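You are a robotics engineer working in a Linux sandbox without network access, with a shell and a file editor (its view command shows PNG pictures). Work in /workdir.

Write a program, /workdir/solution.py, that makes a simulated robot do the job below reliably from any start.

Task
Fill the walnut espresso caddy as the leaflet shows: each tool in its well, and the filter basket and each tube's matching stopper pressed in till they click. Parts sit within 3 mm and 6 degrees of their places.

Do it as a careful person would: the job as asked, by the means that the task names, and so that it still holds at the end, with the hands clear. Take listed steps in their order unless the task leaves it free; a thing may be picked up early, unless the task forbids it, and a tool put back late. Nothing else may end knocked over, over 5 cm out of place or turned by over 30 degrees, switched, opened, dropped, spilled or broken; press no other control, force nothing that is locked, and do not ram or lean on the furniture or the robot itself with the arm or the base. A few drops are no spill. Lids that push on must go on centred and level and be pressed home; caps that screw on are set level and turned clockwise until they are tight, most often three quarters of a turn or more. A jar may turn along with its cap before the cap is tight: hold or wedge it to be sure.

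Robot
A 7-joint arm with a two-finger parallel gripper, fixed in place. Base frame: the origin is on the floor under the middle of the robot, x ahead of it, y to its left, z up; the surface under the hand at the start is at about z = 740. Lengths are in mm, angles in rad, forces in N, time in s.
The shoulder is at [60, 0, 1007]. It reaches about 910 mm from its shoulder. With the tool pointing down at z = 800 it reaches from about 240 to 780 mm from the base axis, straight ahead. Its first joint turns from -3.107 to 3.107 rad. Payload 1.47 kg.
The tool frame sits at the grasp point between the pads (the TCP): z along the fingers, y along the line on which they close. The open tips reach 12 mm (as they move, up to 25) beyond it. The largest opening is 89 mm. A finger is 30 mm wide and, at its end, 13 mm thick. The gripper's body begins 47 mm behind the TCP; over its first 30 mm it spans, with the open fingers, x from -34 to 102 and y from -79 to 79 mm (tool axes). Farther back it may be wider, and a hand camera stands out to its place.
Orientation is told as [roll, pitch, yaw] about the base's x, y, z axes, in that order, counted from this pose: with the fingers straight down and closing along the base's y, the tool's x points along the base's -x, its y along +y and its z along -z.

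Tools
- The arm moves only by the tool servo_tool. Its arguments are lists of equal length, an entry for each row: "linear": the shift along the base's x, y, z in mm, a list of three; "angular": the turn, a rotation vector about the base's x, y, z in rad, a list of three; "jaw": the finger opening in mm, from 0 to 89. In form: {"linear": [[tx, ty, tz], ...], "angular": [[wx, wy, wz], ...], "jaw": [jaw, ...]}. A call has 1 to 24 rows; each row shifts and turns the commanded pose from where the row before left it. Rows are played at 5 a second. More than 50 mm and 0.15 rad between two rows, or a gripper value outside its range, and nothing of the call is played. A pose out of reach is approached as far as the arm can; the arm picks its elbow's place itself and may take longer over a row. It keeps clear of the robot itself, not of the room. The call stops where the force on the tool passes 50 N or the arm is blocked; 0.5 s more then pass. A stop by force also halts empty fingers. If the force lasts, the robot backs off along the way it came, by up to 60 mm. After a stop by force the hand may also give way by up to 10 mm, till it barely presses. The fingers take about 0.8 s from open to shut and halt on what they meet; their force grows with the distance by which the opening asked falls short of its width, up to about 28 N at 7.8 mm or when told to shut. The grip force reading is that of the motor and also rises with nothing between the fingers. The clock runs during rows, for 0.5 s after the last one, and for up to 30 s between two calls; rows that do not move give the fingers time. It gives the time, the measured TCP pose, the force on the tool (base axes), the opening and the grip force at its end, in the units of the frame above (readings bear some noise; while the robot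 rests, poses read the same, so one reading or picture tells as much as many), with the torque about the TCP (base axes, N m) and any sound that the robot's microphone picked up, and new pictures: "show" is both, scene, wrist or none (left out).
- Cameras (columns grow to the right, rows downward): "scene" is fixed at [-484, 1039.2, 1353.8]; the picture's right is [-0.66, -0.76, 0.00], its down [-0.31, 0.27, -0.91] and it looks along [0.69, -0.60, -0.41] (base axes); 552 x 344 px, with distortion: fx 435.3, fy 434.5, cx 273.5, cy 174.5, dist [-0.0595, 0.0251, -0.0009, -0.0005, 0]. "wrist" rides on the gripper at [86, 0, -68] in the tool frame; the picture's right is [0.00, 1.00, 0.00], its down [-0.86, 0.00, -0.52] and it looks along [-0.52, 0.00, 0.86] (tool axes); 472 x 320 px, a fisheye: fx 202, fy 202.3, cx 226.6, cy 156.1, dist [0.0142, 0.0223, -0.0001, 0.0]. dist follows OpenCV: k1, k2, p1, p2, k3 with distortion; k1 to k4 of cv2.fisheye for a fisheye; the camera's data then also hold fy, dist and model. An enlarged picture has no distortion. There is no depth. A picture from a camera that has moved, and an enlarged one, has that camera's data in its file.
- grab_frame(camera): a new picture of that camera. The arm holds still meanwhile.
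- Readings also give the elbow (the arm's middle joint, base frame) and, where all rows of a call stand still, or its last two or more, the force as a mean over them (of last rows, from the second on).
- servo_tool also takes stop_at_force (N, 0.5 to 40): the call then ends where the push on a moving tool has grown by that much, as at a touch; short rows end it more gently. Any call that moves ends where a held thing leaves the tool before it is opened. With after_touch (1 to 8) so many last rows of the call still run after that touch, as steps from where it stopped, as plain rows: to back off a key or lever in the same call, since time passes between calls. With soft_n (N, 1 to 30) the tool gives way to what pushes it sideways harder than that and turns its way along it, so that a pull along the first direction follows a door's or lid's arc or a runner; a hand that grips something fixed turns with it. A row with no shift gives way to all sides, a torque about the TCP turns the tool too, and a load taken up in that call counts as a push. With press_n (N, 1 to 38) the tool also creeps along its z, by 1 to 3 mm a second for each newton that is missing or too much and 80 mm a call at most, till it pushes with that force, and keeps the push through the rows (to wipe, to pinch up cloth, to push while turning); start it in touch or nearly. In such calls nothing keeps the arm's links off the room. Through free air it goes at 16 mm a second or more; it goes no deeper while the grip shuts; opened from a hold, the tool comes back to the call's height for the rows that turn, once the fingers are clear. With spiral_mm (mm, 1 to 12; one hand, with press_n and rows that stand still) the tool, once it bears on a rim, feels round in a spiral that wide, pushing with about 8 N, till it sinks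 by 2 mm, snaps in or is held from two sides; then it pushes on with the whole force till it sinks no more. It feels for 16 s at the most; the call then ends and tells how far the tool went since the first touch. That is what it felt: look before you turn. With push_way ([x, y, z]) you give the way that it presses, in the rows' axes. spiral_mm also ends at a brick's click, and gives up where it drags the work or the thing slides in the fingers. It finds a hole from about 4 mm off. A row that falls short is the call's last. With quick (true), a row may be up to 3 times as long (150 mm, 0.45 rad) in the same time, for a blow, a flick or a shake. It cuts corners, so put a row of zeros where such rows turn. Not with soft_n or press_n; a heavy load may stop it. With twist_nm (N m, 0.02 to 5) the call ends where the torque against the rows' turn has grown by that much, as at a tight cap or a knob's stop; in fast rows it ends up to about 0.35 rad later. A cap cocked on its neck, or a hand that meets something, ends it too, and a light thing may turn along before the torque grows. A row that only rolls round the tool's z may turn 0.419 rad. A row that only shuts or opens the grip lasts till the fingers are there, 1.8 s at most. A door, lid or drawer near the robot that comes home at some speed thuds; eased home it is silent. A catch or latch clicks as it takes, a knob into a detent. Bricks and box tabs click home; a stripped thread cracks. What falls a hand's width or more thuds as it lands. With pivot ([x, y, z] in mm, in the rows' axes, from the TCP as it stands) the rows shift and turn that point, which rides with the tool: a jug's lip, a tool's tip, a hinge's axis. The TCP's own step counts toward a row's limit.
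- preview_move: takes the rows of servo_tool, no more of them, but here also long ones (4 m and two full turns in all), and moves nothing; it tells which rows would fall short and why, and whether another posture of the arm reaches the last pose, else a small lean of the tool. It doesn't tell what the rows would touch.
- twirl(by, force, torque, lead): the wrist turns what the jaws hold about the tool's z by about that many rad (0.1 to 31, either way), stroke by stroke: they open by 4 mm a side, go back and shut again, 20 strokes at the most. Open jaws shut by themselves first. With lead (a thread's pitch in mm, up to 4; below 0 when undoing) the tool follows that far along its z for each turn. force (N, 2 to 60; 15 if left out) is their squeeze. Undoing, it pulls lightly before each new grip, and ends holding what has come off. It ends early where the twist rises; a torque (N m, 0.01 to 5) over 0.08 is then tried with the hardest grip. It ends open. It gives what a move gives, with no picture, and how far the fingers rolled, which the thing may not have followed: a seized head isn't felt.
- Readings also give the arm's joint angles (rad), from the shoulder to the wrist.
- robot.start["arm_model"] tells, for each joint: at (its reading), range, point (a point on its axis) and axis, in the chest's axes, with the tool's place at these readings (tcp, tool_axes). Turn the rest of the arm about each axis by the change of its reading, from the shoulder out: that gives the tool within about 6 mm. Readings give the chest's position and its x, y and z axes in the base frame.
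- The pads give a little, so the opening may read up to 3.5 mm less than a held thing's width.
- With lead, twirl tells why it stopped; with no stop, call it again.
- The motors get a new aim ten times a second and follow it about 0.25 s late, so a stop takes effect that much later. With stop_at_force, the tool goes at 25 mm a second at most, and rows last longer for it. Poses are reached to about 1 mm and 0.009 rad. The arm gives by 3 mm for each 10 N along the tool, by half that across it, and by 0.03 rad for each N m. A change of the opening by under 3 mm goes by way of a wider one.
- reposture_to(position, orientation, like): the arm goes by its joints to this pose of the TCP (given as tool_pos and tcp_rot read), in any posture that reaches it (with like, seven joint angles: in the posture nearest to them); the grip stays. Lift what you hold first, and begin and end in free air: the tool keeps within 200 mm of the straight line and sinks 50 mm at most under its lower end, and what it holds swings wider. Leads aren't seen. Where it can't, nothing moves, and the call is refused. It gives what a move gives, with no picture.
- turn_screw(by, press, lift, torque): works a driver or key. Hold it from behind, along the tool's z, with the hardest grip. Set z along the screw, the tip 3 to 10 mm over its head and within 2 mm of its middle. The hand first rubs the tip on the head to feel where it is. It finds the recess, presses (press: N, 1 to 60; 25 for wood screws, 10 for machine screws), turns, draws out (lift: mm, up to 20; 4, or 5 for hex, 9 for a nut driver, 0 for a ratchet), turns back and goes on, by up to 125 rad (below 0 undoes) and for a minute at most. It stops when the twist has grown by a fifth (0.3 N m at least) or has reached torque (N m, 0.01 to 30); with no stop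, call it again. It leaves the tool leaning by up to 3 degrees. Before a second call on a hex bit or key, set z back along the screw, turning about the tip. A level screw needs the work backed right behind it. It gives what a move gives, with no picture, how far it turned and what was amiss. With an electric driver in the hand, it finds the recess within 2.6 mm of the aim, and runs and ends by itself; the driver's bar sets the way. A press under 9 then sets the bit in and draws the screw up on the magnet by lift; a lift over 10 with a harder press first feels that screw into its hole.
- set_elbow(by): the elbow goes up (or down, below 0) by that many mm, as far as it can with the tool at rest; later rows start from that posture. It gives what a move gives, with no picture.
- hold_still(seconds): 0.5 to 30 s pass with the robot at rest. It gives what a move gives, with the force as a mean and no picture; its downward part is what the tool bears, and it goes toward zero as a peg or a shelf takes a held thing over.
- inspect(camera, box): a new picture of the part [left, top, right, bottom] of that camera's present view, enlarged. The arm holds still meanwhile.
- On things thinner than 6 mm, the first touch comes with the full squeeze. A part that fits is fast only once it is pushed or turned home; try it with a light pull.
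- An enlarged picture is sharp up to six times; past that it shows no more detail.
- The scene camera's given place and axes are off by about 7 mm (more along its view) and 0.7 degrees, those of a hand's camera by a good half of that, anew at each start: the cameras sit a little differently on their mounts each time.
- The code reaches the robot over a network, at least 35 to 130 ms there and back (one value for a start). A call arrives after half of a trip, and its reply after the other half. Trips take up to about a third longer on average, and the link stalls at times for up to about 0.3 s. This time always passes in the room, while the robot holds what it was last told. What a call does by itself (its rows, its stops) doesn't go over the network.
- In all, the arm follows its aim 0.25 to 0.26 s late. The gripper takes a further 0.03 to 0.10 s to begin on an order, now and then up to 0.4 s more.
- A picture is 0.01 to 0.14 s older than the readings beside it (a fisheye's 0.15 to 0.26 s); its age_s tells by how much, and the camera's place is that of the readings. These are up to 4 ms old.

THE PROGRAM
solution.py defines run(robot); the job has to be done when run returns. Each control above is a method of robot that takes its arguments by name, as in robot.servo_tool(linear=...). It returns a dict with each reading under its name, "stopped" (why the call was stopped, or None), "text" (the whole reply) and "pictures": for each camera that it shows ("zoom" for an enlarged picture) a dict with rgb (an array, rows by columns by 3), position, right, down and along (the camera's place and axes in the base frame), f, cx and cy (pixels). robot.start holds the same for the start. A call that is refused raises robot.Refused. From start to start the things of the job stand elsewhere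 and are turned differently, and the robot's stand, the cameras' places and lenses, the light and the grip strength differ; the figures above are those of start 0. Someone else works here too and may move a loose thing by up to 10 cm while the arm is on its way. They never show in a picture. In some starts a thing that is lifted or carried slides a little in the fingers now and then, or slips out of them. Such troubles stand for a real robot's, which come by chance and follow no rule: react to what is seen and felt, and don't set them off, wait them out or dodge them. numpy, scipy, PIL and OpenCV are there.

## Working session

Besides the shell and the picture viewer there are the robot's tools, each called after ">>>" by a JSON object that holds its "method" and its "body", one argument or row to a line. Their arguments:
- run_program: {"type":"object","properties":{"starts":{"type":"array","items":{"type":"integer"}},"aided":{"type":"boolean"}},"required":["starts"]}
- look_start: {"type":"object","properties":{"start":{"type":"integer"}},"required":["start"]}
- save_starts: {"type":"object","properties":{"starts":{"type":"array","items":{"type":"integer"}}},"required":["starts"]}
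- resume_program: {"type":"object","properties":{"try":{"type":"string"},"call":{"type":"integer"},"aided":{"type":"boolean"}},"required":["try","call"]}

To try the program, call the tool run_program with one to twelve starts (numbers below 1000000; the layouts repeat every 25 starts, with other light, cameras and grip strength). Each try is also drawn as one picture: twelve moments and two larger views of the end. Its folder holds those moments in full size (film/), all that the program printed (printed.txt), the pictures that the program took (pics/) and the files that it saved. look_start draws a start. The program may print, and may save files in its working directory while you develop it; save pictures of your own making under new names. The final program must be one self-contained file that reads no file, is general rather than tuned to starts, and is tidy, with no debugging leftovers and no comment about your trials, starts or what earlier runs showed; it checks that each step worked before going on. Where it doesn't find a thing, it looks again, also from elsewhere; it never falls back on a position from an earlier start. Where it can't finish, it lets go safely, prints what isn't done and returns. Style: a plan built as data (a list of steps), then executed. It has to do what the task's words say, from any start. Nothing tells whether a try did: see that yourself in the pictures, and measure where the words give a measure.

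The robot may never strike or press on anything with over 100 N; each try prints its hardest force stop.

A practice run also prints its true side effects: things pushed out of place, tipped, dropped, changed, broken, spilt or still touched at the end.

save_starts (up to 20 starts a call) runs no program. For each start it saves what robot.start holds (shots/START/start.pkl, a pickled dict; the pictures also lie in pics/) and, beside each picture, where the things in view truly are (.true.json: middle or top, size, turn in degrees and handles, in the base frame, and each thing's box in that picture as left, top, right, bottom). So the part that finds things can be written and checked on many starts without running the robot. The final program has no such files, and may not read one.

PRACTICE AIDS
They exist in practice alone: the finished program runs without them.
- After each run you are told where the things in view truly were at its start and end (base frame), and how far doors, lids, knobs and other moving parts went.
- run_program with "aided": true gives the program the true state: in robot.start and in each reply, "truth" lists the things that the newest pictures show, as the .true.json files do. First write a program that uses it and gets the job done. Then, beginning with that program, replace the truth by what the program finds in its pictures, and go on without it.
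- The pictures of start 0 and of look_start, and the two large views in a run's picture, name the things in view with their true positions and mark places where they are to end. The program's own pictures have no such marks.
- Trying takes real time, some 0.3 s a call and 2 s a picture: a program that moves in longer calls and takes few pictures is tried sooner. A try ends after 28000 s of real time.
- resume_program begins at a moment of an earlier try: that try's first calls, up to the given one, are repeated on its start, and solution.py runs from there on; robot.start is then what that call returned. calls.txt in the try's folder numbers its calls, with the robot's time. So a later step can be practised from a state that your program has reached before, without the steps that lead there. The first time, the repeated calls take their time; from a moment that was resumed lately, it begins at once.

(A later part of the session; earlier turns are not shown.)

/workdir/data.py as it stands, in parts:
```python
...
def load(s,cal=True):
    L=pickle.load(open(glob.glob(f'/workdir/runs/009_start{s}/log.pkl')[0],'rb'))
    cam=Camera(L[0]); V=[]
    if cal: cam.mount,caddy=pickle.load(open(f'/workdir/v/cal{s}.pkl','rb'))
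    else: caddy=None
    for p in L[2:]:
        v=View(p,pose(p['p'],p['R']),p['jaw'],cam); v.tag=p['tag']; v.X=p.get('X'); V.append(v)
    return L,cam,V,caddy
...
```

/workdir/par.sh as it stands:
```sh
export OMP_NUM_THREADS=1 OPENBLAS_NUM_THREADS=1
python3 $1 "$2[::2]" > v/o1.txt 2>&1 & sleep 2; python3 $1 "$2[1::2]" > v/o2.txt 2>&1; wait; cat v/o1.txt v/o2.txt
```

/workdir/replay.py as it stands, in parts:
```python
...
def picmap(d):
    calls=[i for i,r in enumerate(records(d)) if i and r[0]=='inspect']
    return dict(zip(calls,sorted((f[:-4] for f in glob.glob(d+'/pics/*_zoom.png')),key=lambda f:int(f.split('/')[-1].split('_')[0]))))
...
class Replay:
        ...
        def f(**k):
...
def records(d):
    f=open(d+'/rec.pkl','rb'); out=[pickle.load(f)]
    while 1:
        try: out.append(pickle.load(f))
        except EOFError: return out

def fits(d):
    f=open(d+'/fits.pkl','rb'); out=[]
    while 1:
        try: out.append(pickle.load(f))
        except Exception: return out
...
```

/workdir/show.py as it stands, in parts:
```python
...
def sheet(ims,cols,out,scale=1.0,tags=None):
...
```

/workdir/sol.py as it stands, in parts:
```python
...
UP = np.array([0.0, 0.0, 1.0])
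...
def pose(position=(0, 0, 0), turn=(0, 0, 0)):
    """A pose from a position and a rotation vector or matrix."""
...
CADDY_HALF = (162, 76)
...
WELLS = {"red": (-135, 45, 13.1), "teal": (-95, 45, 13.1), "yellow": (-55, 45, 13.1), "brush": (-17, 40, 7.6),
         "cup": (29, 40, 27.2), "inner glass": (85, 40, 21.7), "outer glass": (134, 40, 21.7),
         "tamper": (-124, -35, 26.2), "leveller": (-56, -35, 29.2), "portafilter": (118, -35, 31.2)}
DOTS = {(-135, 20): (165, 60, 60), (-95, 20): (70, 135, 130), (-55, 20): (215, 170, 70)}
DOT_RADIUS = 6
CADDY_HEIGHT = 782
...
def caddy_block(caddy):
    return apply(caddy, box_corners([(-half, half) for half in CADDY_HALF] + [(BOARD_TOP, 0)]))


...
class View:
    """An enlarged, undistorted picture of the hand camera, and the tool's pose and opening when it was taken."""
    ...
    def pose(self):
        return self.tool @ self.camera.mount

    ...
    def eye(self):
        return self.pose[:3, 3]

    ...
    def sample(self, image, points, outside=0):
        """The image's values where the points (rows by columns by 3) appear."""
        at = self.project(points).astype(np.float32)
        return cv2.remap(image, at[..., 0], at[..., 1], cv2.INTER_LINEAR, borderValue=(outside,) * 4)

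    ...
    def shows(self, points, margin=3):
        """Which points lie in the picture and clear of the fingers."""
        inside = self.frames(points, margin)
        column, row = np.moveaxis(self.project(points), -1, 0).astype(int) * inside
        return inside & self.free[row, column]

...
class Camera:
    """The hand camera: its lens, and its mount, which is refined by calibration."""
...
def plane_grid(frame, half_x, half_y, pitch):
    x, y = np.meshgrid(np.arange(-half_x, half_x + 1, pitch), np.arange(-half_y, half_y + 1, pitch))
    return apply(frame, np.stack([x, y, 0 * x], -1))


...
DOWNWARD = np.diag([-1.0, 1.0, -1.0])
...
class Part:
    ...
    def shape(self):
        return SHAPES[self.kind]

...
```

>>> {"method": "run_program", "body": {
  "starts": [226,227,231,232,233,234,235,237,241,244,245,249]
}}

```text
start 226: the program ran to its end; ended at 1161 s after 637 calls; force stops 0; side effects: none; picture: runs/015_start226/film.png
truly, at the start (base frame, mm): yellow bean tube middle [558.0, 254.0, 794.0], turned -39.0 degrees; red bean tube middle [678.0, 165.0, 794.0], turned 34.0 degrees; teal bean tube middle [559.0, 393.0, 794.0], turned 167.0 degrees; basket brush middle [660.0, 243.0, 806.0], turned -45.0 degrees; black dosing cup middle [307.0, 481.0, 781.0], turned -104.0 degrees; shot glass middle [292.0, 309.0, 780.0], turned -157.0 degrees; shot glass middle [720.0, 305.0, 768.0], turned 17.0 degrees; coffee tamper middle [415.0, 561.0, 789.0], turned -138.0 degrees; copper coffee leveller middle [237.0, 428.0, 769.0], turned -122.0 degrees; portafilter middle [809.0, 70.0, 766.0], turned 166.0 degrees; yellow tube stopper middle [296.0, 209.0, 750.0], turned 172.0 degrees; red tube stopper middle [614.0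, 207.0, 762.0], turned 68.0 degrees; teal tube stopper middle [196.0, 368.0, 762.0], turned -147.0 degrees; filter basket middle [677.0, -103.0, 765.0], turned 161.0 degrees; walnut espresso caddy middle [503.0, 164.0, 774.0], turned -45.0 degrees; espresso caddy board middle [547.0, 207.0, 756.0], turned -45.0 degrees
truly, at the end (base frame, mm): yellow bean tube middle [496.0, 234.0, 800.0], turned -138.0 degrees; red bean tube middle [439.0, 291.0, 800.0], turned 41.0 degrees; teal bean tube middle [468.0, 263.0, 800.0], turned 95.0 degrees; basket brush middle [519.0, 204.0, 812.0], turned -41.0 degrees; black dosing cup middle [551.0, 172.0, 791.0], turned 121.0 degrees; shot glass middle [626.0, 98.0, 794.0], turned 106.0 degrees; shot glass middle [591.0, 132.0, 794.0], turned -57.0 degrees; coffee tamper middle [390.0, 226.0, 807.0], turned 134.0 degrees; copper coffee leveller middle [439.0, 179.0, 787.0], turned 87.0 degrees; portafilter middle [524.0, 94.0, 789.0], turned -46.0 degrees; yellow tube stopper middle [496.0, 234.0, 845.0], turned 96.0 degrees; red tube stopper middle [439.0, 291.0, 845.0], turned 4.0 degrees; teal tube stopper middle [468.0, 263.0, 845.0], turned 105.0 degrees; filter basket middle [561.0, 56.0, 792.0], turned -68.0 degrees; walnut espresso caddy middle [503.0, 164.0, 774.0], turned -45.0 degrees; espresso caddy board middle [547.0, 207.0, 756.0], turned -45.0 degrees
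portafilter: the held thing left the tool; the commanded pose is now the measured one
The caddy is filled.

start 227: the program ran to its end; ended at 1129 s after 625 calls; force stops 0; side effects: none; picture: runs/015_start227/film.png
truly, at the start (base frame, mm): yellow bean tube middle [259.0, 367.0, 794.0], turned -53.0 degrees; red bean tube middle [426.0, 506.0, 794.0], turned -78.0 degrees; teal bean tube middle [691.0, 382.0, 782.0], turned -139.0 degrees; basket brush middle [695.0, 278.0, 806.0], turned -45.0 degrees; black dosing cup middle [390.0, 623.0, 775.0], turned 84.0 degrees; shot glass middle [357.0, 313.0, 780.0], turned -25.0 degrees; shot glass middle [727.0, 14.0, 780.0], turned 165.0 degrees; coffee tamper middle [193.0, 488.0, 760.0], turned -138.0 degrees; copper coffee leveller middle [299.0, 542.0, 757.0], turned -50.0 degrees; portafilter middle [834.0, 92.0, 766.0], turned -28.0 degrees; yellow tube stopper middle [311.0, 427.0, 762.0], turned 29.0 degrees; red tube stopper middle [498.0, 437.0, 762.0], turned 128.0 degrees; teal tube stopper middle [607.0, 430.0, 762.0], turned -155.0 degrees; filter basket middle [629.0, -44.0, 762.0], turned -30.0 degrees; walnut espresso caddy middle [538.0, 199.0, 774.0], turned -45.0 degrees; espresso caddy board middle [582.0, 243.0, 756.0], turned -45.0 degrees
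truly, at the end (base frame, mm): yellow bean tube middle [531.0, 269.0, 800.0], turned -108.0 degrees; red bean tube middle [474.0, 326.0, 800.0], turned 175.0 degrees; teal bean tube middle [503.0, 298.0, 800.0], turned -58.0 degrees; basket brush middle [554.0, 240.0, 812.0], turned 14.0 degrees; black dosing cup middle [588.0, 207.0, 791.0], turned 130.0 degrees; shot glass middle [627.0, 168.0, 794.0], turned -25.0 degrees; shot glass middle [661.0, 133.0, 794.0], turned 27.0 degrees; coffee tamper middle [426.0, 263.0, 807.0], turned 82.0 degrees; copper coffee leveller middle [474.0, 214.0, 787.0], turned -158.0 degrees; portafilter middle [560.0, 129.0, 789.0], turned -45.0 degrees; yellow tube stopper middle [531.0, 269.0, 845.0], turned -24.0 degrees; red tube stopper middle [474.0, 326.0, 845.0], turned -18.0 degrees; teal tube stopper middle [503.0, 298.0, 845.0], turned 119.0 degrees; filter basket middle [597.0, 91.0, 792.0], turned 136.0 degrees; walnut espresso caddy middle [538.0, 199.0, 774.0], turned -45.0 degrees; espresso caddy board middle [582.0, 243.0, 756.0], turned -45.0 degrees
leveller: it is no longer where it was
The caddy is filled.

start 231: the program ran to its end; ended at 990 s after 567 calls; force stops 0; side effects: none; picture: runs/015_start231/film.png
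truly, at the start (base frame, mm): yellow bean tube middle [658.0, 371.0, 782.0], turned -55.0 degrees; red bean tube middle [233.0, 273.0, 782.0], turned 14.0 degrees; teal bean tube middle [715.0, 179.0, 794.0], turned 43.0 degrees; basket brush middle [554.0, 349.0, 806.0], turned -45.0 degrees; black dosing cup middle [156.0, 608.0, 774.0], turned -159.0 degrees; shot glass middle [185.0, 366.0, 780.0], turned -40.0 degrees; shot glass middle [646.0, 276.0, 780.0], turned -76.0 degrees; coffee tamper middle [365.0, 598.0, 789.0], turned -168.0 degrees; copper coffee leveller middle [223.0, 509.0, 769.0], turned 126.0 degrees; portafilter middle [647.0, 121.0, 769.0], turned -45.0 degrees; yellow tube stopper middle [414.0, 552.0, 762.0], turned 9.0 degrees; red tube stopper middle [484.0, 482.0, 762.0], turned 158.0 degrees; teal tube stopper middle [329.0, 513.0, 762.0], turned 94.0 degrees; filter basket middle [567.0, 20.0, 765.0], turned 92.0 degrees; walnut espresso caddy middle [397.0, 270.0, 774.0], turned -45.0 degrees; espresso caddy board middle [440.0, 313.0, 756.0], turned -45.0 degrees
truly, at the end (base frame, mm): yellow bean tube middle [389.0, 340.0, 800.0], turned 54.0 degrees; red bean tube middle [333.0, 397.0, 800.0], turned -93.0 degrees; teal bean tube middle [361.0, 368.0, 800.0], turned 80.0 degrees; basket brush middle [413.0, 310.0, 812.0], turned -40.0 degrees; black dosing cup middle [446.0, 278.0, 791.0], turned 50.0 degrees; shot glass middle [520.0, 203.0, 794.0], turned 167.0 degrees; shot glass middle [485.0, 238.0, 794.0], turned 115.0 degrees; coffee tamper middle [285.0, 332.0, 807.0], turned -68.0 degrees; copper coffee leveller middle [332.0, 285.0, 787.0], turned 147.0 degrees; portafilter middle [418.0, 199.0, 789.0],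 turned -45.0 degrees; yellow tube stopper middle [389.0, 340.0, 845.0], turned -177.0 degrees; red tube stopper middle [333.0, 397.0, 845.0], turned 28.0 degrees; teal tube stopper middle [361.0, 368.0, 845.0], turned -72.0 degrees; filter basket middle [456.0, 161.0, 792.0], turned 112.0 degrees; walnut espresso caddy middle [397.0, 270.0, 774.0], turned -45.0 degrees; espresso caddy board middle [441.0, 313.0, 756.0], turned -45.0 degrees
The caddy is filled.

start 232: the program ran to its end; ended at 1188 s after 681 calls; force stops 0; side effects: none; picture: runs/015_start232/film.png
truly, at the start (base frame, mm): yellow bean tube middle [661.0, 196.0, 794.0], turned 27.0 degrees; red bean tube middle [387.0, 554.0, 782.0], turned 136.0 degrees; teal bean tube middle [753.0, 86.0, 794.0], turned 153.0 degrees; basket brush middle [589.0, 243.0, 806.0], turned -45.0 degrees; black dosing cup middle [237.0, 261.0, 781.0], turned 30.0 degrees; shot glass middle [171.0, 294.0, 780.0], turned 146.0 degrees; shot glass middle [692.0, 116.0, 780.0], turned -31.0 degrees; coffee tamper middle [411.0, 445.0, 789.0], turned 35.0 degrees; copper coffee leveller middle [185.0, 506.0, 757.0], turned -6.0 degrees; portafilter middle [706.0, -43.0, 766.0], turned -32.0 degrees; yellow tube stopper middle [542.0, 216.0, 762.0], turned 102.0 degrees; red tube stopper middle [313.0, 597.0, 752.0], turned 22.0 degrees; teal tube stopper middle [285.0, 438.0, 762.0], turned -81.0 degrees; filter basket middle [629.0, -112.0, 765.0], turned 49.0 degrees; walnut espresso caddy middle [432.0, 164.0, 774.0], turned -45.0 degrees; espresso caddy board middle [476.0, 207.0, 756.0], turned -45.0 degrees
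truly, at the end (base frame, mm): yellow bean tube middle [425.0, 235.0, 800.0], turned 132.0 degrees; red bean tube middle [369.0, 290.0, 800.0], turned 110.0 degrees; teal bean tube middle [397.0, 262.0, 800.0], turned -56.0 degrees; basket brush middle [448.0, 204.0, 812.0], turned -135.0 degrees; black dosing cup middle [481.0, 171.0, 791.0], turned 17.0 degrees; shot glass middle [555.0, 97.0, 794.0], turned 24.0 degrees; shot glass middle [520.0, 131.0, 794.0], turned -175.0 degrees; coffee tamper middle [319.0, 226.0, 807.0], turned -22.0 degrees; copper coffee leveller middle [368.0, 179.0, 787.0], turned -21.0 degrees; portafilter middle [453.0, 93.0, 789.0], turned -45.0 degrees; yellow tube stopper middle [425.0, 235.0, 845.0], turned 4.0 degrees; red tube stopper middle [369.0, 290.0, 845.0], turned 80.0 degrees; teal tube stopper middle [397.0, 262.0, 845.0], turned -6.0 degrees; filter basket middle [490.0, 55.0, 792.0], turned 155.0 degrees; walnut espresso caddy middle [432.0, 164.0, 774.0], turned -45.0 degrees; espresso caddy board middle [476.0, 207.0, 756.0], turned -45.0 degrees
The caddy is filled.

start 233: the program ran to its end; ended at 1060 s after 601 calls; force stops 0; side effects: none; picture: runs/015_start233/film.png
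truly, at the start (base frame, mm): yellow bean tube middle [612.0, 204.0, 794.0], turned -121.0 degrees; red bean tube middle [190.0, 308.0, 794.0], turned 154.0 degrees; teal bean tube middle [506.0, 361.0, 794.0], turned 61.0 degrees; basket brush middle [554.0, 278.0, 806.0], turned -45.0 degrees; black dosing cup middle [367.0, 446.0, 781.0], turned 54.0 degrees; shot glass middle [111.0, 484.0, 773.0], turned 78.0 degrees; shot glass middle [651.0, 294.0, 768.0], turned -126.0 degrees; coffee tamper middle [413.0, 354.0, 789.0], turned 28.0 degrees; copper coffee leveller middle [269.0, 442.0, 769.0], turned -135.0 degrees; portafilter middle [717.0, -12.0, 758.0], turned -64.0 degrees; yellow tube stopper middle [230.0, 626.0, 750.0], turned 114.0 degrees; red tube stopper middle [389.0, 515.0, 762.0], turned -81.0 degrees; teal tube stopper middle [252.0, 342.0, 762.0], turned 53.0 degrees; filter basket middle [590.0, -60.0, 765.0], turned 12.0 degrees; walnut espresso caddy middle [397.0, 199.0, 774.0], turned -45.0 degrees; espresso caddy board middle [440.0, 243.0, 756.0], turned -45.0 degrees
truly, at the end (base frame, mm): yellow bean tube middle [390.0, 269.0, 800.0], turned -166.0 degrees; red bean tube middle [333.0, 326.0, 800.0], turned 119.0 degrees; teal bean tube middle [362.0, 298.0, 800.0], turned -153.0 degrees; basket brush middle [413.0, 240.0, 812.0], turned -126.0 degrees; black dosing cup middle [446.0, 207.0, 791.0], turned -133.0 degrees; shot glass middle [519.0, 133.0, 794.0], turned 109.0 degrees; shot glass middle [485.0, 168.0, 794.0], turned 151.0 degrees; coffee tamper middle [284.0, 262.0, 807.0], turned -24.0 degrees; copper coffee leveller middle [332.0, 214.0, 787.0], turned -35.0 degrees; portafilter middle [418.0, 129.0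, 789.0], turned -45.0 degrees; yellow tube stopper middle [390.0, 269.0, 845.0], turned -50.0 degrees; red tube stopper middle [333.0, 326.0, 845.0], turned -33.0 degrees; teal tube stopper middle [362.0, 298.0, 845.0], turned -143.0 degrees; filter basket middle [456.0, 91.0, 792.0], turned 175.0 degrees; walnut espresso caddy middle [397.0, 199.0, 774.0], turned -45.0 degrees; espresso caddy board middle [441.0, 243.0, 756.0], turned -45.0 degrees
outer glass: the fingers did not shut on it
The caddy is filled.

start 234: the program ran to its end; ended at 1208 s after 656 calls; force stops 0; side effects: none; picture: runs/015_start234/film.png
truly, at the start (base frame, mm): yellow bean tube middle [313.0, 122.0, 782.0], turned -49.0 degrees; red bean tube middle [575.0, 387.0, 774.0], turned -144.0 degrees; teal bean tube middle [379.0, 450.0, 794.0], turned -118.0 degrees; basket brush middle [624.0, 207.0, 806.0], turned -45.0 degrees; black dosing cup middle [246.0, 376.0, 781.0], turned 71.0 degrees; shot glass middle [348.0, 339.0, 780.0], turned -129.0 degrees; shot glass middle [741.0, 247.0, 761.0], turned -43.0 degrees; coffee tamper middle [198.0, 279.0, 789.0], turned 26.0 degrees; copper coffee leveller middle [262.0, 508.0, 757.0], turned 63.0 degrees; portafilter middle [717.0, 48.0, 766.0], turned -136.0 degrees; yellow tube stopper middle [440.0, 353.0, 762.0], turned -14.0 degrees; red tube stopper middle [182.0, 417.0, 750.0], turned -172.0 degrees; teal tube stopper middle [497.0, 272.0, 762.0], turned 142.0 degrees; filter basket middle [650.0, -78.0, 765.0], turned -128.0 degrees; walnut espresso caddy middle [468.0, 128.0, 774.0], turned -45.0 degrees; espresso caddy board middle [511.0, 172.0, 756.0], turned -45.0 degrees
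truly, at the end (base frame, mm): yellow bean tube middle [460.0, 199.0, 800.0], turned -124.0 degrees; red bean tube middle [404.0, 255.0, 800.0], turned -109.0 degrees; teal bean tube middle [432.0, 227.0, 800.0], turned 48.0 degrees; basket brush middle [484.0, 169.0, 812.0], turned -13.0 degrees; black dosing cup middle [516.0, 136.0, 791.0], turned 74.0 degrees; shot glass middle [591.0, 62.0, 794.0], turned -143.0 degrees; shot glass middle [556.0, 97.0, 794.0], turned -143.0 degrees; coffee tamper middle [355.0, 191.0, 807.0], turned 88.0 degrees; copper coffee leveller middle [404.0, 143.0, 787.0], turned 177.0 degrees; portafilter middle [488.0, 58.0, 789.0], turned -45.0 degrees; yellow tube stopper middle [460.0, 199.0, 845.0], turned 111.0 degrees; red tube stopper middle [404.0, 255.0, 845.0], turned -159.0 degrees; teal tube stopper middle [432.0, 227.0, 845.0], turned -92.0 degrees; filter basket middle [526.0, 21.0, 792.0], turned -171.0 degrees; walnut espresso caddy middle [468.0, 128.0, 774.0], turned -45.0 degrees; espresso caddy board middle [511.0, 172.0, 756.0], turned -45.0 degrees
The caddy is filled.

start 235: the program ran to its end; ended at 1222 s after 658 calls; force stops 0; side effects: none; picture: runs/015_start235/film.png
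truly, at the start (base frame, mm): yellow bean tube middle [262.0, 378.0, 794.0], turned -28.0 degrees; red bean tube middle [327.0, 580.0, 794.0], turned -141.0 degrees; teal bean tube middle [715.0, 220.0, 794.0], turned 144.0 degrees; basket brush middle [660.0, 313.0, 806.0], turned -45.0 degrees; black dosing cup middle [315.0, 489.0, 781.0], turned -145.0 degrees; shot glass middle [371.0, 634.0, 780.0], turned 82.0 degrees; shot glass middle [739.0, 354.0, 768.0], turned 17.0 degrees; coffee tamper middle [578.0, 464.0, 789.0], turned 47.0 degrees; copper coffee leveller middle [176.0, 466.0, 765.0], turned -77.0 degrees; portafilter middle [806.0, 123.0, 766.0], turned -162.0 degrees; yellow tube stopper middle [477.0, 530.0, 762.0], turned -78.0 degrees; red tube stopper middle [318.0, 393.0, 762.0], turned -143.0 degrees; teal tube stopper middle [237.0, 542.0, 750.0], turned 22.0 degrees; filter basket middle [636.0, 24.0, 765.0], turned 56.0 degrees; walnut espresso caddy middle [503.0, 234.0, 774.0], turned -45.0 degrees; espresso caddy board middle [547.0, 278.0, 756.0], turned -45.0 degrees
truly, at the end (base frame, mm): yellow bean tube middle [495.0, 305.0, 800.0], turned 139.0 degrees; red bean tube middle [439.0, 361.0, 800.0], turned -171.0 degrees; teal bean tube middle [467.0, 333.0, 800.0], turned -48.0 degrees; basket brush middle [519.0, 274.0, 812.0], turned -125.0 degrees; black dosing cup middle [552.0, 242.0, 791.0], turned -136.0 degrees; shot glass middle [626.0, 168.0, 794.0], turned -169.0 degrees; shot glass middle [592.0, 202.0, 794.0], turned 90.0 degrees; coffee tamper middle [391.0, 297.0, 807.0], turned -75.0 degrees; copper coffee leveller middle [438.0, 250.0, 787.0], turned -123.0 degrees; portafilter middle [524.0, 164.0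, 789.0], turned -46.0 degrees; yellow tube stopper middle [495.0, 305.0, 845.0], turned 136.0 degrees; red tube stopper middle [439.0, 361.0, 845.0], turned -144.0 degrees; teal tube stopper middle [467.0, 333.0, 845.0], turned -162.0 degrees; filter basket middle [561.0, 126.0, 792.0], turned 68.0 degrees; walnut espresso caddy middle [503.0, 234.0, 774.0], turned -45.0 degrees; espresso caddy board middle [547.0, 278.0, 756.0], turned -45.0 degrees
teal stopper: the fingers did not shut on it
The caddy is filled.

start 237: the program ran to its end; ended at 1164 s after 647 calls; force stops 0; side effects: none; picture: runs/015_start237/film.png
truly, at the start (base frame, mm): yellow bean tube middle [381.0, 559.0, 794.0], turned -39.0 degrees; red bean tube middle [428.0, 456.0, 794.0], turned 65.0 degrees; teal bean tube middle [590.0, 144.0, 794.0], turned 53.0 degrees; basket brush middle [589.0, 384.0, 806.0], turned -45.0 degrees; black dosing cup middle [319.0, 531.0, 781.0], turned 40.0 degrees; shot glass middle [559.0, 334.0, 780.0], turned -133.0 degrees; shot glass middle [539.0, 590.0, 761.0], turned 137.0 degrees; coffee tamper middle [226.0, 443.0, 789.0], turned 147.0 degrees; copper coffee leveller middle [223.0, 658.0, 764.0], turned -24.0 degrees; portafilter middle [743.0, 185.0, 766.0], turned 106.0 degrees; yellow tube stopper middle [622.0, 444.0, 752.0], turned -19.0 degrees; red tube stopper middle [181.0, 479.0, 762.0], turned 38.0 degrees; teal tube stopper middle [308.0, 749.0, 750.0], turned -26.0 degrees; filter basket middle [630.0, 40.0, 765.0], turned 92.0 degrees
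truly, at the end (base frame, mm): yellow bean tube middle [425.0, 376.0, 800.0], turned 78.0 degrees; red bean tube middle [368.0, 432.0, 800.0], turned -176.0 degrees; teal bean tube middle [397.0, 404.0, 800.0], turned 70.0 degrees; basket brush middle [448.0, 346.0, 812.0], turned -129.0 degrees; black dosing cup middle [481.0, 313.0, 791.0], turned 165.0 degrees; shot glass middle [555.0, 239.0, 794.0], turned 140.0 degrees; shot glass middle [520.0, 273.0, 794.0], turned -132.0 degrees; coffee tamper middle [320.0, 368.0, 807.0], turned 37.0 degrees; copper coffee leveller middle [368.0, 320.0, 787.0], turned -56.0 degrees; portafilter middle [453.0, 235.0, 789.0], turned -46.0 degrees; yellow tube stopper middle [425.0, 376.0, 845.0], turned 89.0 degrees; red tube stopper middle [368.0, 432.0, 845.0], turned 37.0 degrees; teal tube stopper middle [397.0, 404.0, 845.0], turned 19.0 degrees; filter basket middle [491.0, 197.0, 792.0], turned 171.0 degrees; walnut espresso caddy middle [432.0, 305.0, 774.0], turned -45.0 degrees; espresso caddy board middle [476.0, 349.0, 756.0], turned -45.0 degrees
The caddy is filled.

start 241: the program ran to its end; ended at 1308 s after 705 calls; force stops 0; side effects: none; picture: runs/015_start241/film.png
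truly, at the start (base frame, mm): yellow bean tube middle [745.0, 270.0, 782.0], turned 78.0 degrees; red bean tube middle [343.0, 469.0, 794.0], turned 111.0 degrees; teal bean tube middle [673.0, 364.0, 765.0], turned -20.0 degrees; basket brush middle [695.0, 207.0, 806.0], turned -45.0 degrees; black dosing cup middle [395.0, 517.0, 781.0], turned -152.0 degrees; shot glass middle [244.0, 406.0, 773.0], turned 4.0 degrees; shot glass middle [738.0, 118.0, 780.0], turned 51.0 degrees; coffee tamper middle [154.0, 376.0, 761.0], turned 54.0 degrees; copper coffee leveller middle [263.0, 284.0, 769.0], turned 129.0 degrees; portafilter middle [871.0, -39.0, 766.0], turned -77.0 degrees; yellow tube stopper middle [387.0, 316.0, 762.0], turned 159.0 degrees; red tube stopper middle [565.0, 412.0, 762.0], turned 0.0 degrees; teal tube stopper middle [499.0, 376.0, 762.0], turned 70.0 degrees; filter basket middle [670.0, -156.0, 762.0], turned -173.0 degrees; walnut espresso caddy middle [538.0, 128.0, 774.0], turned -45.0 degrees; espresso caddy board middle [582.0, 172.0, 756.0], turned -45.0 degrees
truly, at the end (base frame, mm): yellow bean tube middle [531.0, 199.0, 800.0], turned -175.0 degrees; red bean tube middle [474.0, 255.0, 800.0], turned 98.0 degrees; teal bean tube middle [502.0, 228.0, 800.0], turned -160.0 degrees; basket brush middle [554.0, 169.0, 812.0], turned 133.0 degrees; black dosing cup middle [587.0, 137.0, 791.0], turned -13.0 degrees; shot glass middle [626.0, 97.0, 794.0], turned -179.0 degrees; shot glass middle [661.0, 62.0, 794.0], turned -65.0 degrees; coffee tamper middle [426.0, 191.0, 807.0], turned 163.0 degrees; copper coffee leveller middle [474.0, 143.0, 787.0], turned 34.0 degrees; portafilter middle [559.0, 58.0, 789.0],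 turned -45.0 degrees; yellow tube stopper middle [531.0, 199.0, 845.0], turned 118.0 degrees; red tube stopper middle [474.0, 255.0, 845.0], turned 167.0 degrees; teal tube stopper middle [502.0, 228.0, 845.0], turned -92.0 degrees; filter basket middle [597.0, 20.0, 792.0], turned 172.0 degrees; walnut espresso caddy middle [538.0, 128.0, 774.0], turned -45.0 degrees; espresso caddy board middle [582.0, 172.0, 756.0], turned -45.0 degrees
tamper: it is no longer where it was
The caddy is filled.

start 244: the program ran to its end; ended at 1135 s after 626 calls; force stops 0; side effects: none; picture: runs/015_start244/film.png
truly, at the start (base frame, mm): yellow bean tube middle [533.0, 358.0, 794.0], turned 15.0 degrees; red bean tube middle [683.0, 435.0, 752.0], turned -45.0 degrees; teal bean tube middle [749.0, 185.0, 794.0], turned 28.0 degrees; basket brush middle [624.0, 349.0, 806.0], turned -45.0 degrees; black dosing cup middle [268.0, 590.0, 781.0], turned 95.0 degrees; shot glass middle [257.0, 405.0, 780.0], turned -152.0 degrees; shot glass middle [711.0, 315.0, 780.0], turned 67.0 degrees; coffee tamper middle [335.0, 515.0, 789.0], turned 91.0 degrees; copper coffee leveller middle [146.0, 524.0, 763.0], turned 20.0 degrees; portafilter middle [695.0, 7.0, 766.0], turned 72.0 degrees; yellow tube stopper middle [479.0, 560.0, 762.0], turned -140.0 degrees; red tube stopper middle [361.0, 656.0, 762.0], turned -121.0 degrees; teal tube stopper middle [542.0, 499.0, 762.0], turned -164.0 degrees; filter basket middle [578.0, 64.0, 765.0], turned 28.0 degrees; walnut espresso caddy middle [468.0, 270.0, 774.0], turned -45.0 degrees; espresso caddy board middle [511.0, 313.0, 756.0], turned -45.0 degrees
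truly, at the end (base frame, mm): yellow bean tube middle [461.0, 341.0, 800.0], turned 45.0 degrees; red bean tube middle [404.0, 397.0, 800.0], turned 149.0 degrees; teal bean tube middle [433.0, 369.0, 800.0], turned 154.0 degrees; basket brush middle [484.0, 310.0, 812.0], turned 140.0 degrees; black dosing cup middle [516.0, 278.0, 791.0], turned -80.0 degrees; shot glass middle [556.0, 238.0, 794.0], turned 154.0 degrees; shot glass middle [590.0, 204.0, 794.0], turned 174.0 degrees; coffee tamper middle [355.0, 333.0, 807.0], turned 4.0 degrees; copper coffee leveller middle [402.0, 284.0, 787.0], turned -26.0 degrees; portafilter middle [489.0, 200.0, 789.0], turned -45.0 degrees; yellow tube stopper middle [461.0, 341.0, 845.0], turned 121.0 degrees; red tube stopper middle [404.0, 397.0, 845.0], turned -58.0 degrees; teal tube stopper middle [433.0, 369.0, 845.0], turned 126.0 degrees; filter basket middle [526.0, 162.0, 792.0], turned 127.0 degrees; walnut espresso caddy middle [468.0, 270.0, 774.0], turned -45.0 degrees; espresso caddy board middle [511.0, 313.0, 756.0], turned -45.0 degrees
The caddy is filled.

start 245: the program ran to its end; ended at 246 s after 110 calls; force stops 0; side effects: none; picture: runs/015_start245/film.png
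truly, at the start (base frame, mm): yellow bean tube middle [367.0, 685.0, 752.0], turned -47.0 degrees; red bean tube middle [273.0, 458.0, 794.0], turned 4.0 degrees; teal bean tube middle [671.0, 111.0, 794.0], turned -152.0 degrees; basket brush middle [554.0, 349.0, 806.0], turned -45.0 degrees; black dosing cup middle [162.0, 604.0, 775.0], turned -35.0 degrees; shot glass middle [160.0, 373.0, 780.0], turned 151.0 degrees; shot glass middle [667.0, 272.0, 780.0], turned 66.0 degrees; coffee tamper middle [503.0, 536.0, 760.0], turned 107.0 degrees; copper coffee leveller middle [94.0, 535.0, 764.0], turned 172.0 degrees; portafilter middle [523.0, -1.0, 763.0], turned -31.0 degrees; yellow tube stopper middle [156.0, 476.0, 762.0], turned 32.0 degrees; red tube stopper middle [380.0, 566.0, 762.0], turned -46.0 degrees; teal tube stopper middle [334.0, 483.0, 762.0], turned -87.0 degrees; filter basket middle [702.0, 200.0, 765.0], turned 122.0 degrees
truly, at the end (base frame, mm): yellow bean tube middle [367.0, 685.0, 752.0], turned -47.0 degrees; red bean tube middle [273.0, 458.0, 794.0], turned 4.0 degrees; teal bean tube middle [671.0, 111.0, 794.0], turned -152.0 degrees; basket brush middle [554.0, 349.0, 806.0], turned -45.0 degrees; black dosing cup middle [162.0, 604.0, 775.0], turned -35.0 degrees; shot glass middle [160.0, 373.0, 780.0], turned 151.0 degrees; shot glass middle [667.0, 272.0, 780.0], turned 66.0 degrees; coffee tamper middle [503.0, 536.0, 760.0], turned 107.0 degrees; copper coffee leveller middle [94.0, 535.0, 764.0], turned 172.0 degrees; portafilter middle [523.0, -1.0, 763.0], turned -31.0 degrees; yellow tube stopper middle [156.0, 476.0, 762.0], turned 32.0 degrees; red tube stopper middle [380.0, 566.0, 762.0], turned -46.0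 degrees; teal tube stopper middle [334.0, 483.0, 762.0], turned -87.0 degrees; filter basket middle [702.0, 200.0, 765.0], turned 122.0 degrees
find_caddy: the caddy is not in sight
Not done: seat red tube, seat teal tube, seat yellow tube, seat red stopper, press red stopper, seat teal stopper, press teal stopper, seat yellow stopper, press yellow stopper, seat brush, seat cup, seat inner glass, seat outer glass, seat tamper, seat leveller, seat portafilter, seat basket, press basket.

start 249: the program ran to its end; ended at 1271 s after 716 calls; force stops 0; side effects: none; picture: runs/015_start249/film.png
truly, at the start (base frame, mm): yellow bean tube middle [422.0, 574.0, 794.0], turned 26.0 degrees; red bean tube middle [269.0, 632.0, 794.0], turned -111.0 degrees; teal bean tube middle [497.0, 547.0, 794.0], turned 113.0 degrees; basket brush middle [589.0, 384.0, 806.0], turned -45.0 degrees; black dosing cup middle [160.0, 610.0, 774.0], turned 31.0 degrees; shot glass middle [316.0, 593.0, 780.0], turned 137.0 degrees; shot glass middle [712.0, 261.0, 780.0], turned -147.0 degrees; coffee tamper middle [235.0, 488.0, 789.0], turned 41.0 degrees; copper coffee leveller middle [291.0, 737.0, 763.0], turned -180.0 degrees; portafilter middle [716.0, 136.0, 768.0], turned -38.0 degrees; yellow tube stopper middle [299.0, 261.0, 753.0], turned 136.0 degrees; red tube stopper middle [372.0, 710.0, 753.0], turned 155.0 degrees; teal tube stopper middle [262.0, 558.0, 762.0], turned -5.0 degrees; filter basket middle [616.0, 57.0, 765.0], turned 87.0 degrees; walnut espresso caddy middle [432.0, 305.0, 774.0], turned -45.0 degrees; espresso caddy board middle [476.0, 349.0, 756.0], turned -45.0 degrees
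truly, at the end (base frame, mm): yellow bean tube middle [425.0, 375.0, 800.0], turned -174.0 degrees; red bean tube middle [368.0, 432.0, 800.0], turned -111.0 degrees; teal bean tube middle [397.0, 403.0, 800.0], turned -155.0 degrees; basket brush middle [449.0, 345.0, 812.0], turned 134.0 degrees; black dosing cup middle [480.0, 313.0, 791.0], turned -122.0 degrees; shot glass middle [556.0, 238.0, 794.0], turned 126.0 degrees; shot glass middle [520.0, 274.0, 794.0], turned 140.0 degrees; coffee tamper middle [320.0, 368.0, 807.0], turned -76.0 degrees; copper coffee leveller middle [368.0, 320.0, 787.0], turned -16.0 degrees; portafilter middle [454.0, 235.0, 789.0], turned -45.0 degrees; yellow tube stopper middle [425.0, 375.0, 845.0], turned -132.0 degrees; red tube stopper middle [368.0, 432.0, 845.0], turned 90.0 degrees; teal tube stopper middle [397.0, 403.0, 845.0], turned 84.0 degrees; filter basket middle [491.0, 197.0, 792.0], turned 51.0 degrees; walnut espresso caddy middle [432.0, 305.0, 774.0], turned -45.0 degrees; espresso caddy board middle [476.0, 349.0, 756.0], turned -45.0 degrees
The caddy is filled.
```

```bash
cd /workdir; cut -c1-170 runs/015_start245/trace.txt | head -40; ls runs/015_start245/pics/*.png | wc -l; cat show.py m1.py
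```

```text
  18   41   52    caddy 4 [1.7 1.9 3.4] yaw -1.10 sup 0.11 z 785.4
  36   79  125    caddy 4 [-0.9 -2.2 -0.2] yaw -0.96 sup 0.05 z 781.8
  54  118  211    caddy 4 [-6.4  5.9  3.3] yaw 0.74 sup 0.14 z 785.3
  72  161  296    caddy 4 [ 1.4  2.3 -0.5] yaw 0.97 sup 0.12 z 781.5
  90  198  364    caddy 4 [0.7 3.1 2.4] yaw 0.57 sup 0.05 z 784.4
  91  198  367 REFUSED reposture_to it found no way there; nothing moved
  91  198  367 TROUBLE the robot refused: it found no way there; nothing moved
 110  246  434    caddy 4 [ 1.2 -3.  -2. ] yaw 0.27 sup 0.13 z 780.0
 110  246  434 TROUBLE the caddy is not in sight
 110  246  434 END
38
import sys,pickle,cv2,numpy as np
def sheet(ims,cols,out,scale=1.0,tags=None):
    H=max(i.shape[0] for i in ims); W=max(i.shape[1] for i in ims); T=[]
    for k,i in enumerate(ims):
        c=np.zeros((H,W,3),np.uint8); c[:i.shape[0],:i.shape[1]]=i[:,:,::-1]
        if scale!=1: c=cv2.resize(c,None,fx=scale,fy=scale,interpolation=cv2.INTER_CUBIC if scale>1 else cv2.INTER_AREA)
        if tags: cv2.putText(c,str(tags[k]),(3,14),0,0.45,(0,255,255),1)
        T.append(c)
    while len(T)%cols: T.append(T[0]*0)
    cv2.imwrite(out,np.vstack([np.hstack(T[i:i+cols]) for i in range(0,len(T),cols)]))
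if __name__=='__main__':
    L=pickle.load(open(sys.argv[1],'rb')); idx=eval(sys.argv[2])
    sheet([L[i]['rgb'] for i in idx],int(sys.argv[3]),sys.argv[4],float(sys.argv[5]) if len(sys.argv)>5 else 1,[f"{i} {L[i]['tag']} f{L[i]['f']:.0f}" for i in idx])
# m1.py RUNDIR "[call,...]" [cols] : overlays of the (last) part fit made at these calls
import sys,sol,numpy as np,cv2
from replay import *
from show import sheet
def draw(v,shape,T,k=2,size=460,pad=60):
    im=cv2.resize(np.clip(255*(v.rgb/255)**0.7,0,255).astype('u1'),None,fx=k,fy=k,interpolation=cv2.INTER_CUBIC)
    P,_=shape.outline(T,v.eye); U=(v.project(P)+0.5)*k-0.5
    for u in U:
        if abs(u).max()<5000: cv2.circle(im,(int(round(u[0])),int(round(u[1]))),1,(0,255,0),-1)
    m=(U.min(0)+U.max(0))/2; h=np.ptp(U,axis=0).max()/2+pad
    lo=np.clip(m-h,0,im.shape[0]-50).astype(int); hi=np.maximum(m+h,lo+50).astype(int); im=im[lo[1]:hi[1],lo[0]:hi[0]]
    s=size/max(im.shape[:2]); im=cv2.resize(im,None,fx=s,fy=s,interpolation=cv2.INTER_AREA if s<1 else cv2.INTER_CUBIC)
    cv2.putText(im,str(v.n),(3,14),0,0.5,(255,255,0)); return im
if __name__=='__main__':
    ims=[]
    for s,calls in eval(sys.argv[1]):
        d=glob.glob(f'runs/*_start{s}')[-1]; F=fits(d)
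        for c in calls:
            name=None
            if isinstance(c,tuple): c,name=c
            c=max(k for k in picmap(d) if k<=c)
            fs=[f for f in F if f['kind']!='caddy' and c in [v[0] for v in f['views']] and name in (None,f['name'])]
            if not fs: im=cv2.imread(picmap(d)[c]+'.png')[:,:,::-1].copy(); cv2.putText(im,str(c),(3,14),0,0.5,(255,255,0)); ims.append(im); continue
            f=fs[0]; v=[v for v in views(d,f,sol) if v.n==c][0]
            ims.append(draw(v,sol.SHAPES[f['name']],f['T']))
    sheet(ims,int(sys.argv[2]) if len(sys.argv)>2 else 3,'v/a.png')
```

```bash
cd /workdir && cat > o1.py <<'E'
from replay import *
from show import sheet
d=sys.argv[1]; M=picmap(d); ks=[k for k in M if int(sys.argv[2])<=k<=int(sys.argv[3])]
sheet([cv2.imread(M[k]+'.png')[:,:,::-1] for k in ks],int(sys.argv[4]),'v/a.png',float(sys.argv[5]),ks)
E
python3 o1.py runs/015_start245 0 36 6 0.55; ls runs/015_start245/pics | head -5
```

```text
000_scene.json
000_scene.png
000_wrist.json
000_wrist.png
003_zoom.json
```

View /workdir/v/a.png

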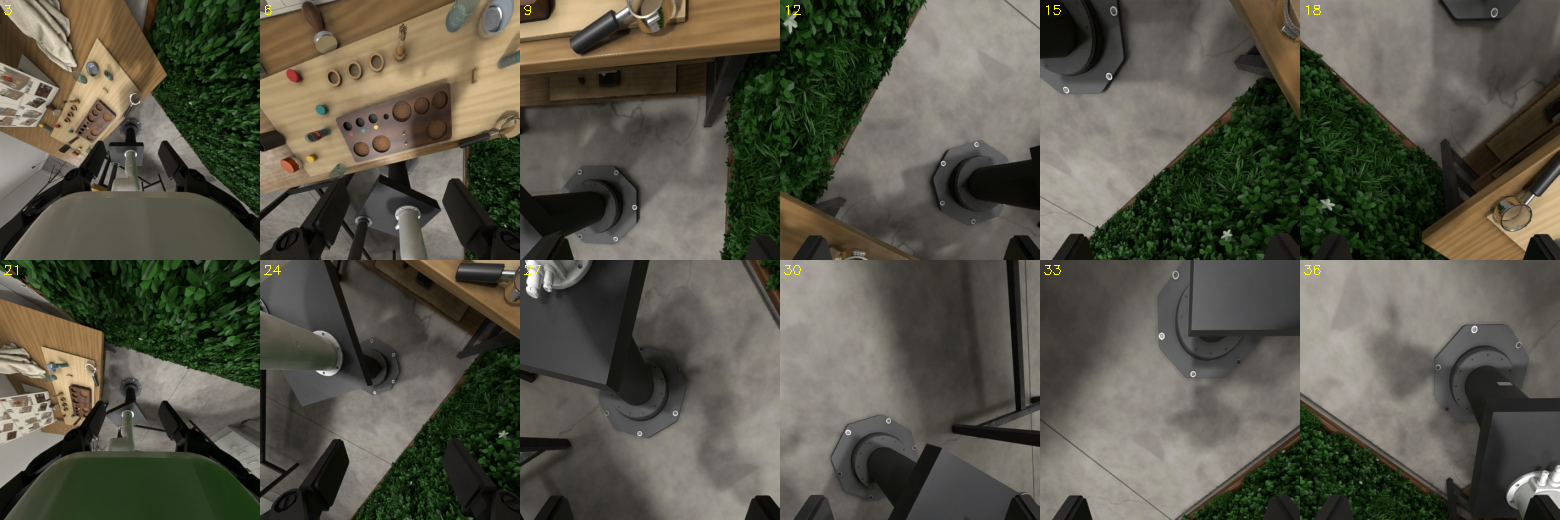

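```bash
cd /workdir && cat > o2.py <<'E'
import sol,json
from sol import *
from replay import *
from show import sheet
def data():
    out=[]
    for d in sorted(glob.glob('runs/01[5-9]_*')+glob.glob('runs/0[2-9]*_*')):
        F=[f for f in fits(d) if f['kind']=='caddy']
        if not F or not picmap(d): continue
        C=F[1]['T'] if 'start245' not in d else pose((397,270,781.6),UP*-np.pi/4); R=records(d)
        for n in list(picmap(d))[:(2 if 'start245' not in d else 40)]:
            r=R[n-1][2]; tool=pose(r['tool_pos'],Rotation.from_euler('xyz',r['tcp_rot']).as_matrix()@DOWNWARD)
            p=json.load(open(picmap(d)[n]+'.json')); p['rgb']=cv2.imread(picmap(d)[n]+'.png')[:,:,::-1].copy()
            v=View(p,tool,r['grip_width'],Camera(None)); v.n=n; v.rgb=p['rgb']
            if v.shows(caddy_block(C)).all(): out.append((d[-3:],v,C))
    return out
if __name__=='__main__':
    D=data(); print(len(D))
    sheet([v.sample(v.rgb,plane_grid(C,200,110,1.6))[::-1] for _,v,C in D],6,'v/a.png',1,[f'{s} {v.n}' for s,v,_ in D])
E
python3 o2.py
```

```text
29
```

View /workdir/v/a.png

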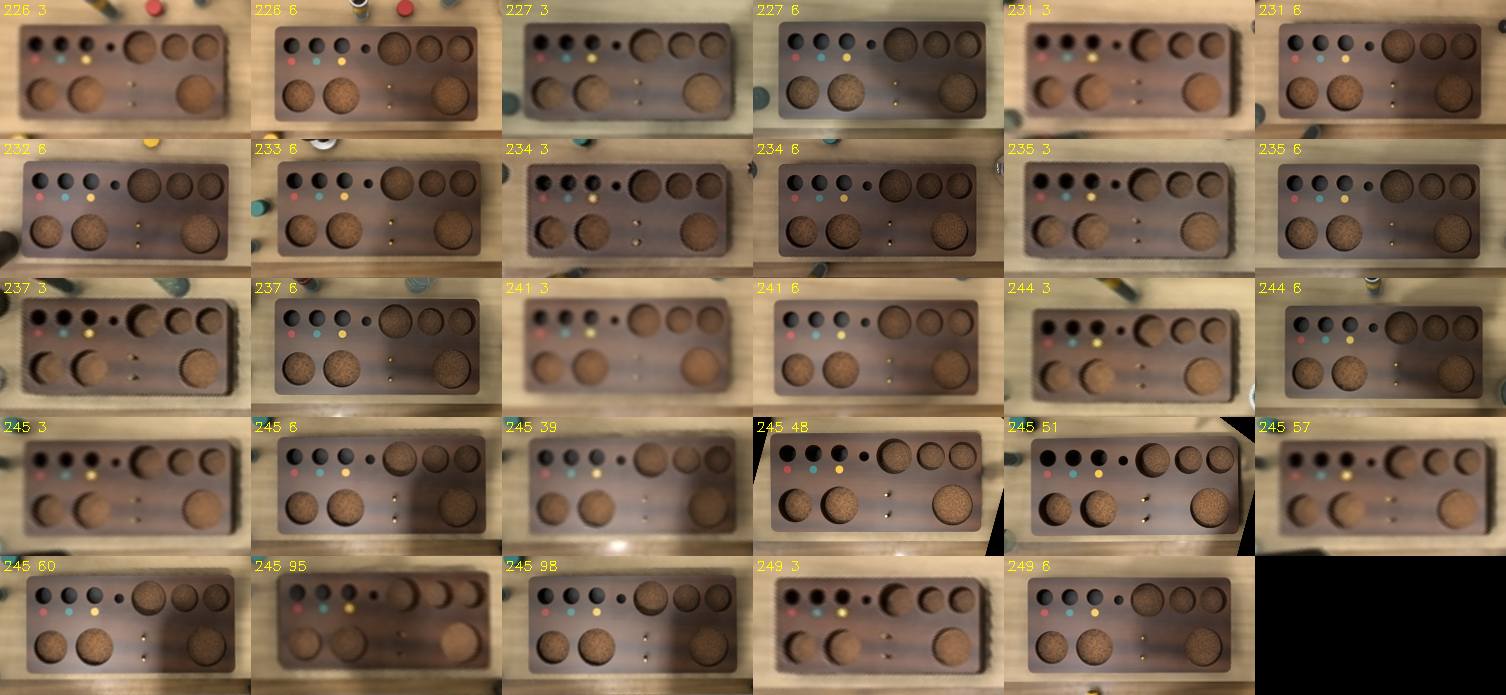

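```bash
cd /workdir && cat > o3.py <<'E'
from o2 import *
def margins(view,C,sig,floor,clip):
    pitch, half = 4, np.add(CADDY_HALF, 12)
    drawing = np.full((2 * half[1] + pitch, 2 * half[0] + pitch, 3), (175, 145, 100), np.float32)
    middle = half + pitch // 2
    cv2.rectangle(drawing, tuple(middle - CADDY_HALF), tuple(middle + CADDY_HALF), (90, 66, 58), -1)
    for x, y, r in WELLS.values():
        if r>20 and sig: cv2.circle(drawing, tuple(middle + (x, y)), round(r), (50,35,25), -1); r-=3
        cv2.circle(drawing, tuple(middle + (x, y)), round(r), (105, 70, 45) if r > 14 else (20, 20, 20), -1)
    for place, colour in DOTS.items():
        cv2.circle(drawing, tuple(middle + place), DOT_RADIUS, colour, -1)
    def detail(im):
        if not sig: return im
        im=im-cv2.GaussianBlur(im,(0,0),sig); im=im-floor*im.mean(-1,keepdims=True)
        return np.tanh(im/clip)
    drawing = detail(np.log(cv2.resize(drawing, None, fx=1 / pitch, fy=1 / pitch, interpolation=cv2.INTER_AREA) + 20))
    picture = np.log(view.smooth + 20); neutral = float(np.median(picture)); picture[~view.free] = neutral
    F=pose((*view.eye[:2], CADDY_HEIGHT)); flat=detail(view.sample(picture,plane_grid(F,640,640,pitch),neutral)); n=len(flat)
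    good=bad=-1; y0=np.arctan2(C[1,0],C[0,0])
    for yaw in np.arange(0, 2 * np.pi, np.radians(3)):
        grid = plane_grid(F@pose(turn=UP * yaw), 640, 640, pitch)
        im=cv2.warpAffine(flat,cv2.getRotationMatrix2D((n//2,n//2),np.degrees(yaw),1),(n,n),borderValue=(0 if sig else neutral,)*3)
        m = cv2.matchTemplate(im, drawing, cv2.TM_CCORR if sig else cv2.TM_CCOEFF_NORMED)/((drawing**2).sum() if sig else 1)
        g=grid[half[1]//pitch:,half[0]//pitch:][:m.shape[0],:m.shape[1]]
        near=(np.linalg.norm((g-C[:3,3])[...,:2],axis=-1)<30)&(abs((yaw-y0+np.pi)%(2*np.pi)-np.pi)<0.2)
        good=max(good,m[near].max(initial=-1)); bad=max(bad,m[~near].max())
    return good,bad
if __name__=='__main__':
    D=data(); D=D[0:18:3]+D[18:]
    for a in eval(sys.argv[1]):
        M=np.array([margins(v,C,*a) for _,v,C in D]); print(a,'good %.2f..%.2f bad %.2f..%.2f'%(M[:,0].min(),M[:,0].max(),M[:,1].min(),M[:,1].max()),'ratio',np.sort(M[:,0]/M[:,1])[[0,1,2,8,-1]].round(2),flush=True)
E
time bash par.sh o3.py "[(0,0,0),(4,0,.15),(4,.6,.08),(2,0,.1),(2,.6,.05),(3,.8,.05)]"
```

```text
(0, 0, 0) good 0.38..0.72 bad 0.44..0.59 ratio [0.85 0.86 0.87 1.16 1.34]
(4, 0.6, 0.08) good 0.41..0.64 bad 0.23..0.40 ratio [1.39 1.4  1.44 1.61 1.87]
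(2, 0.6, 0.05) good 0.34..0.60 bad 0.16..0.32 ratio [1.43 1.47 1.54 1.87 2.16]
(4, 0, 0.15) good 0.41..0.67 bad 0.26..0.46 ratio [1.18 1.19 1.28 1.44 1.59]
(2, 0, 0.1) good 0.34..0.62 bad 0.20..0.36 ratio [1.26 1.27 1.34 1.62 1.85]
(3, 0.8, 0.05) good 0.30..0.58 bad 0.17..0.31 ratio [1.72 1.76 1.76 1.94 2.18]
real	3m15.949s
user	6m17.277s
sys	0m0.716s
```

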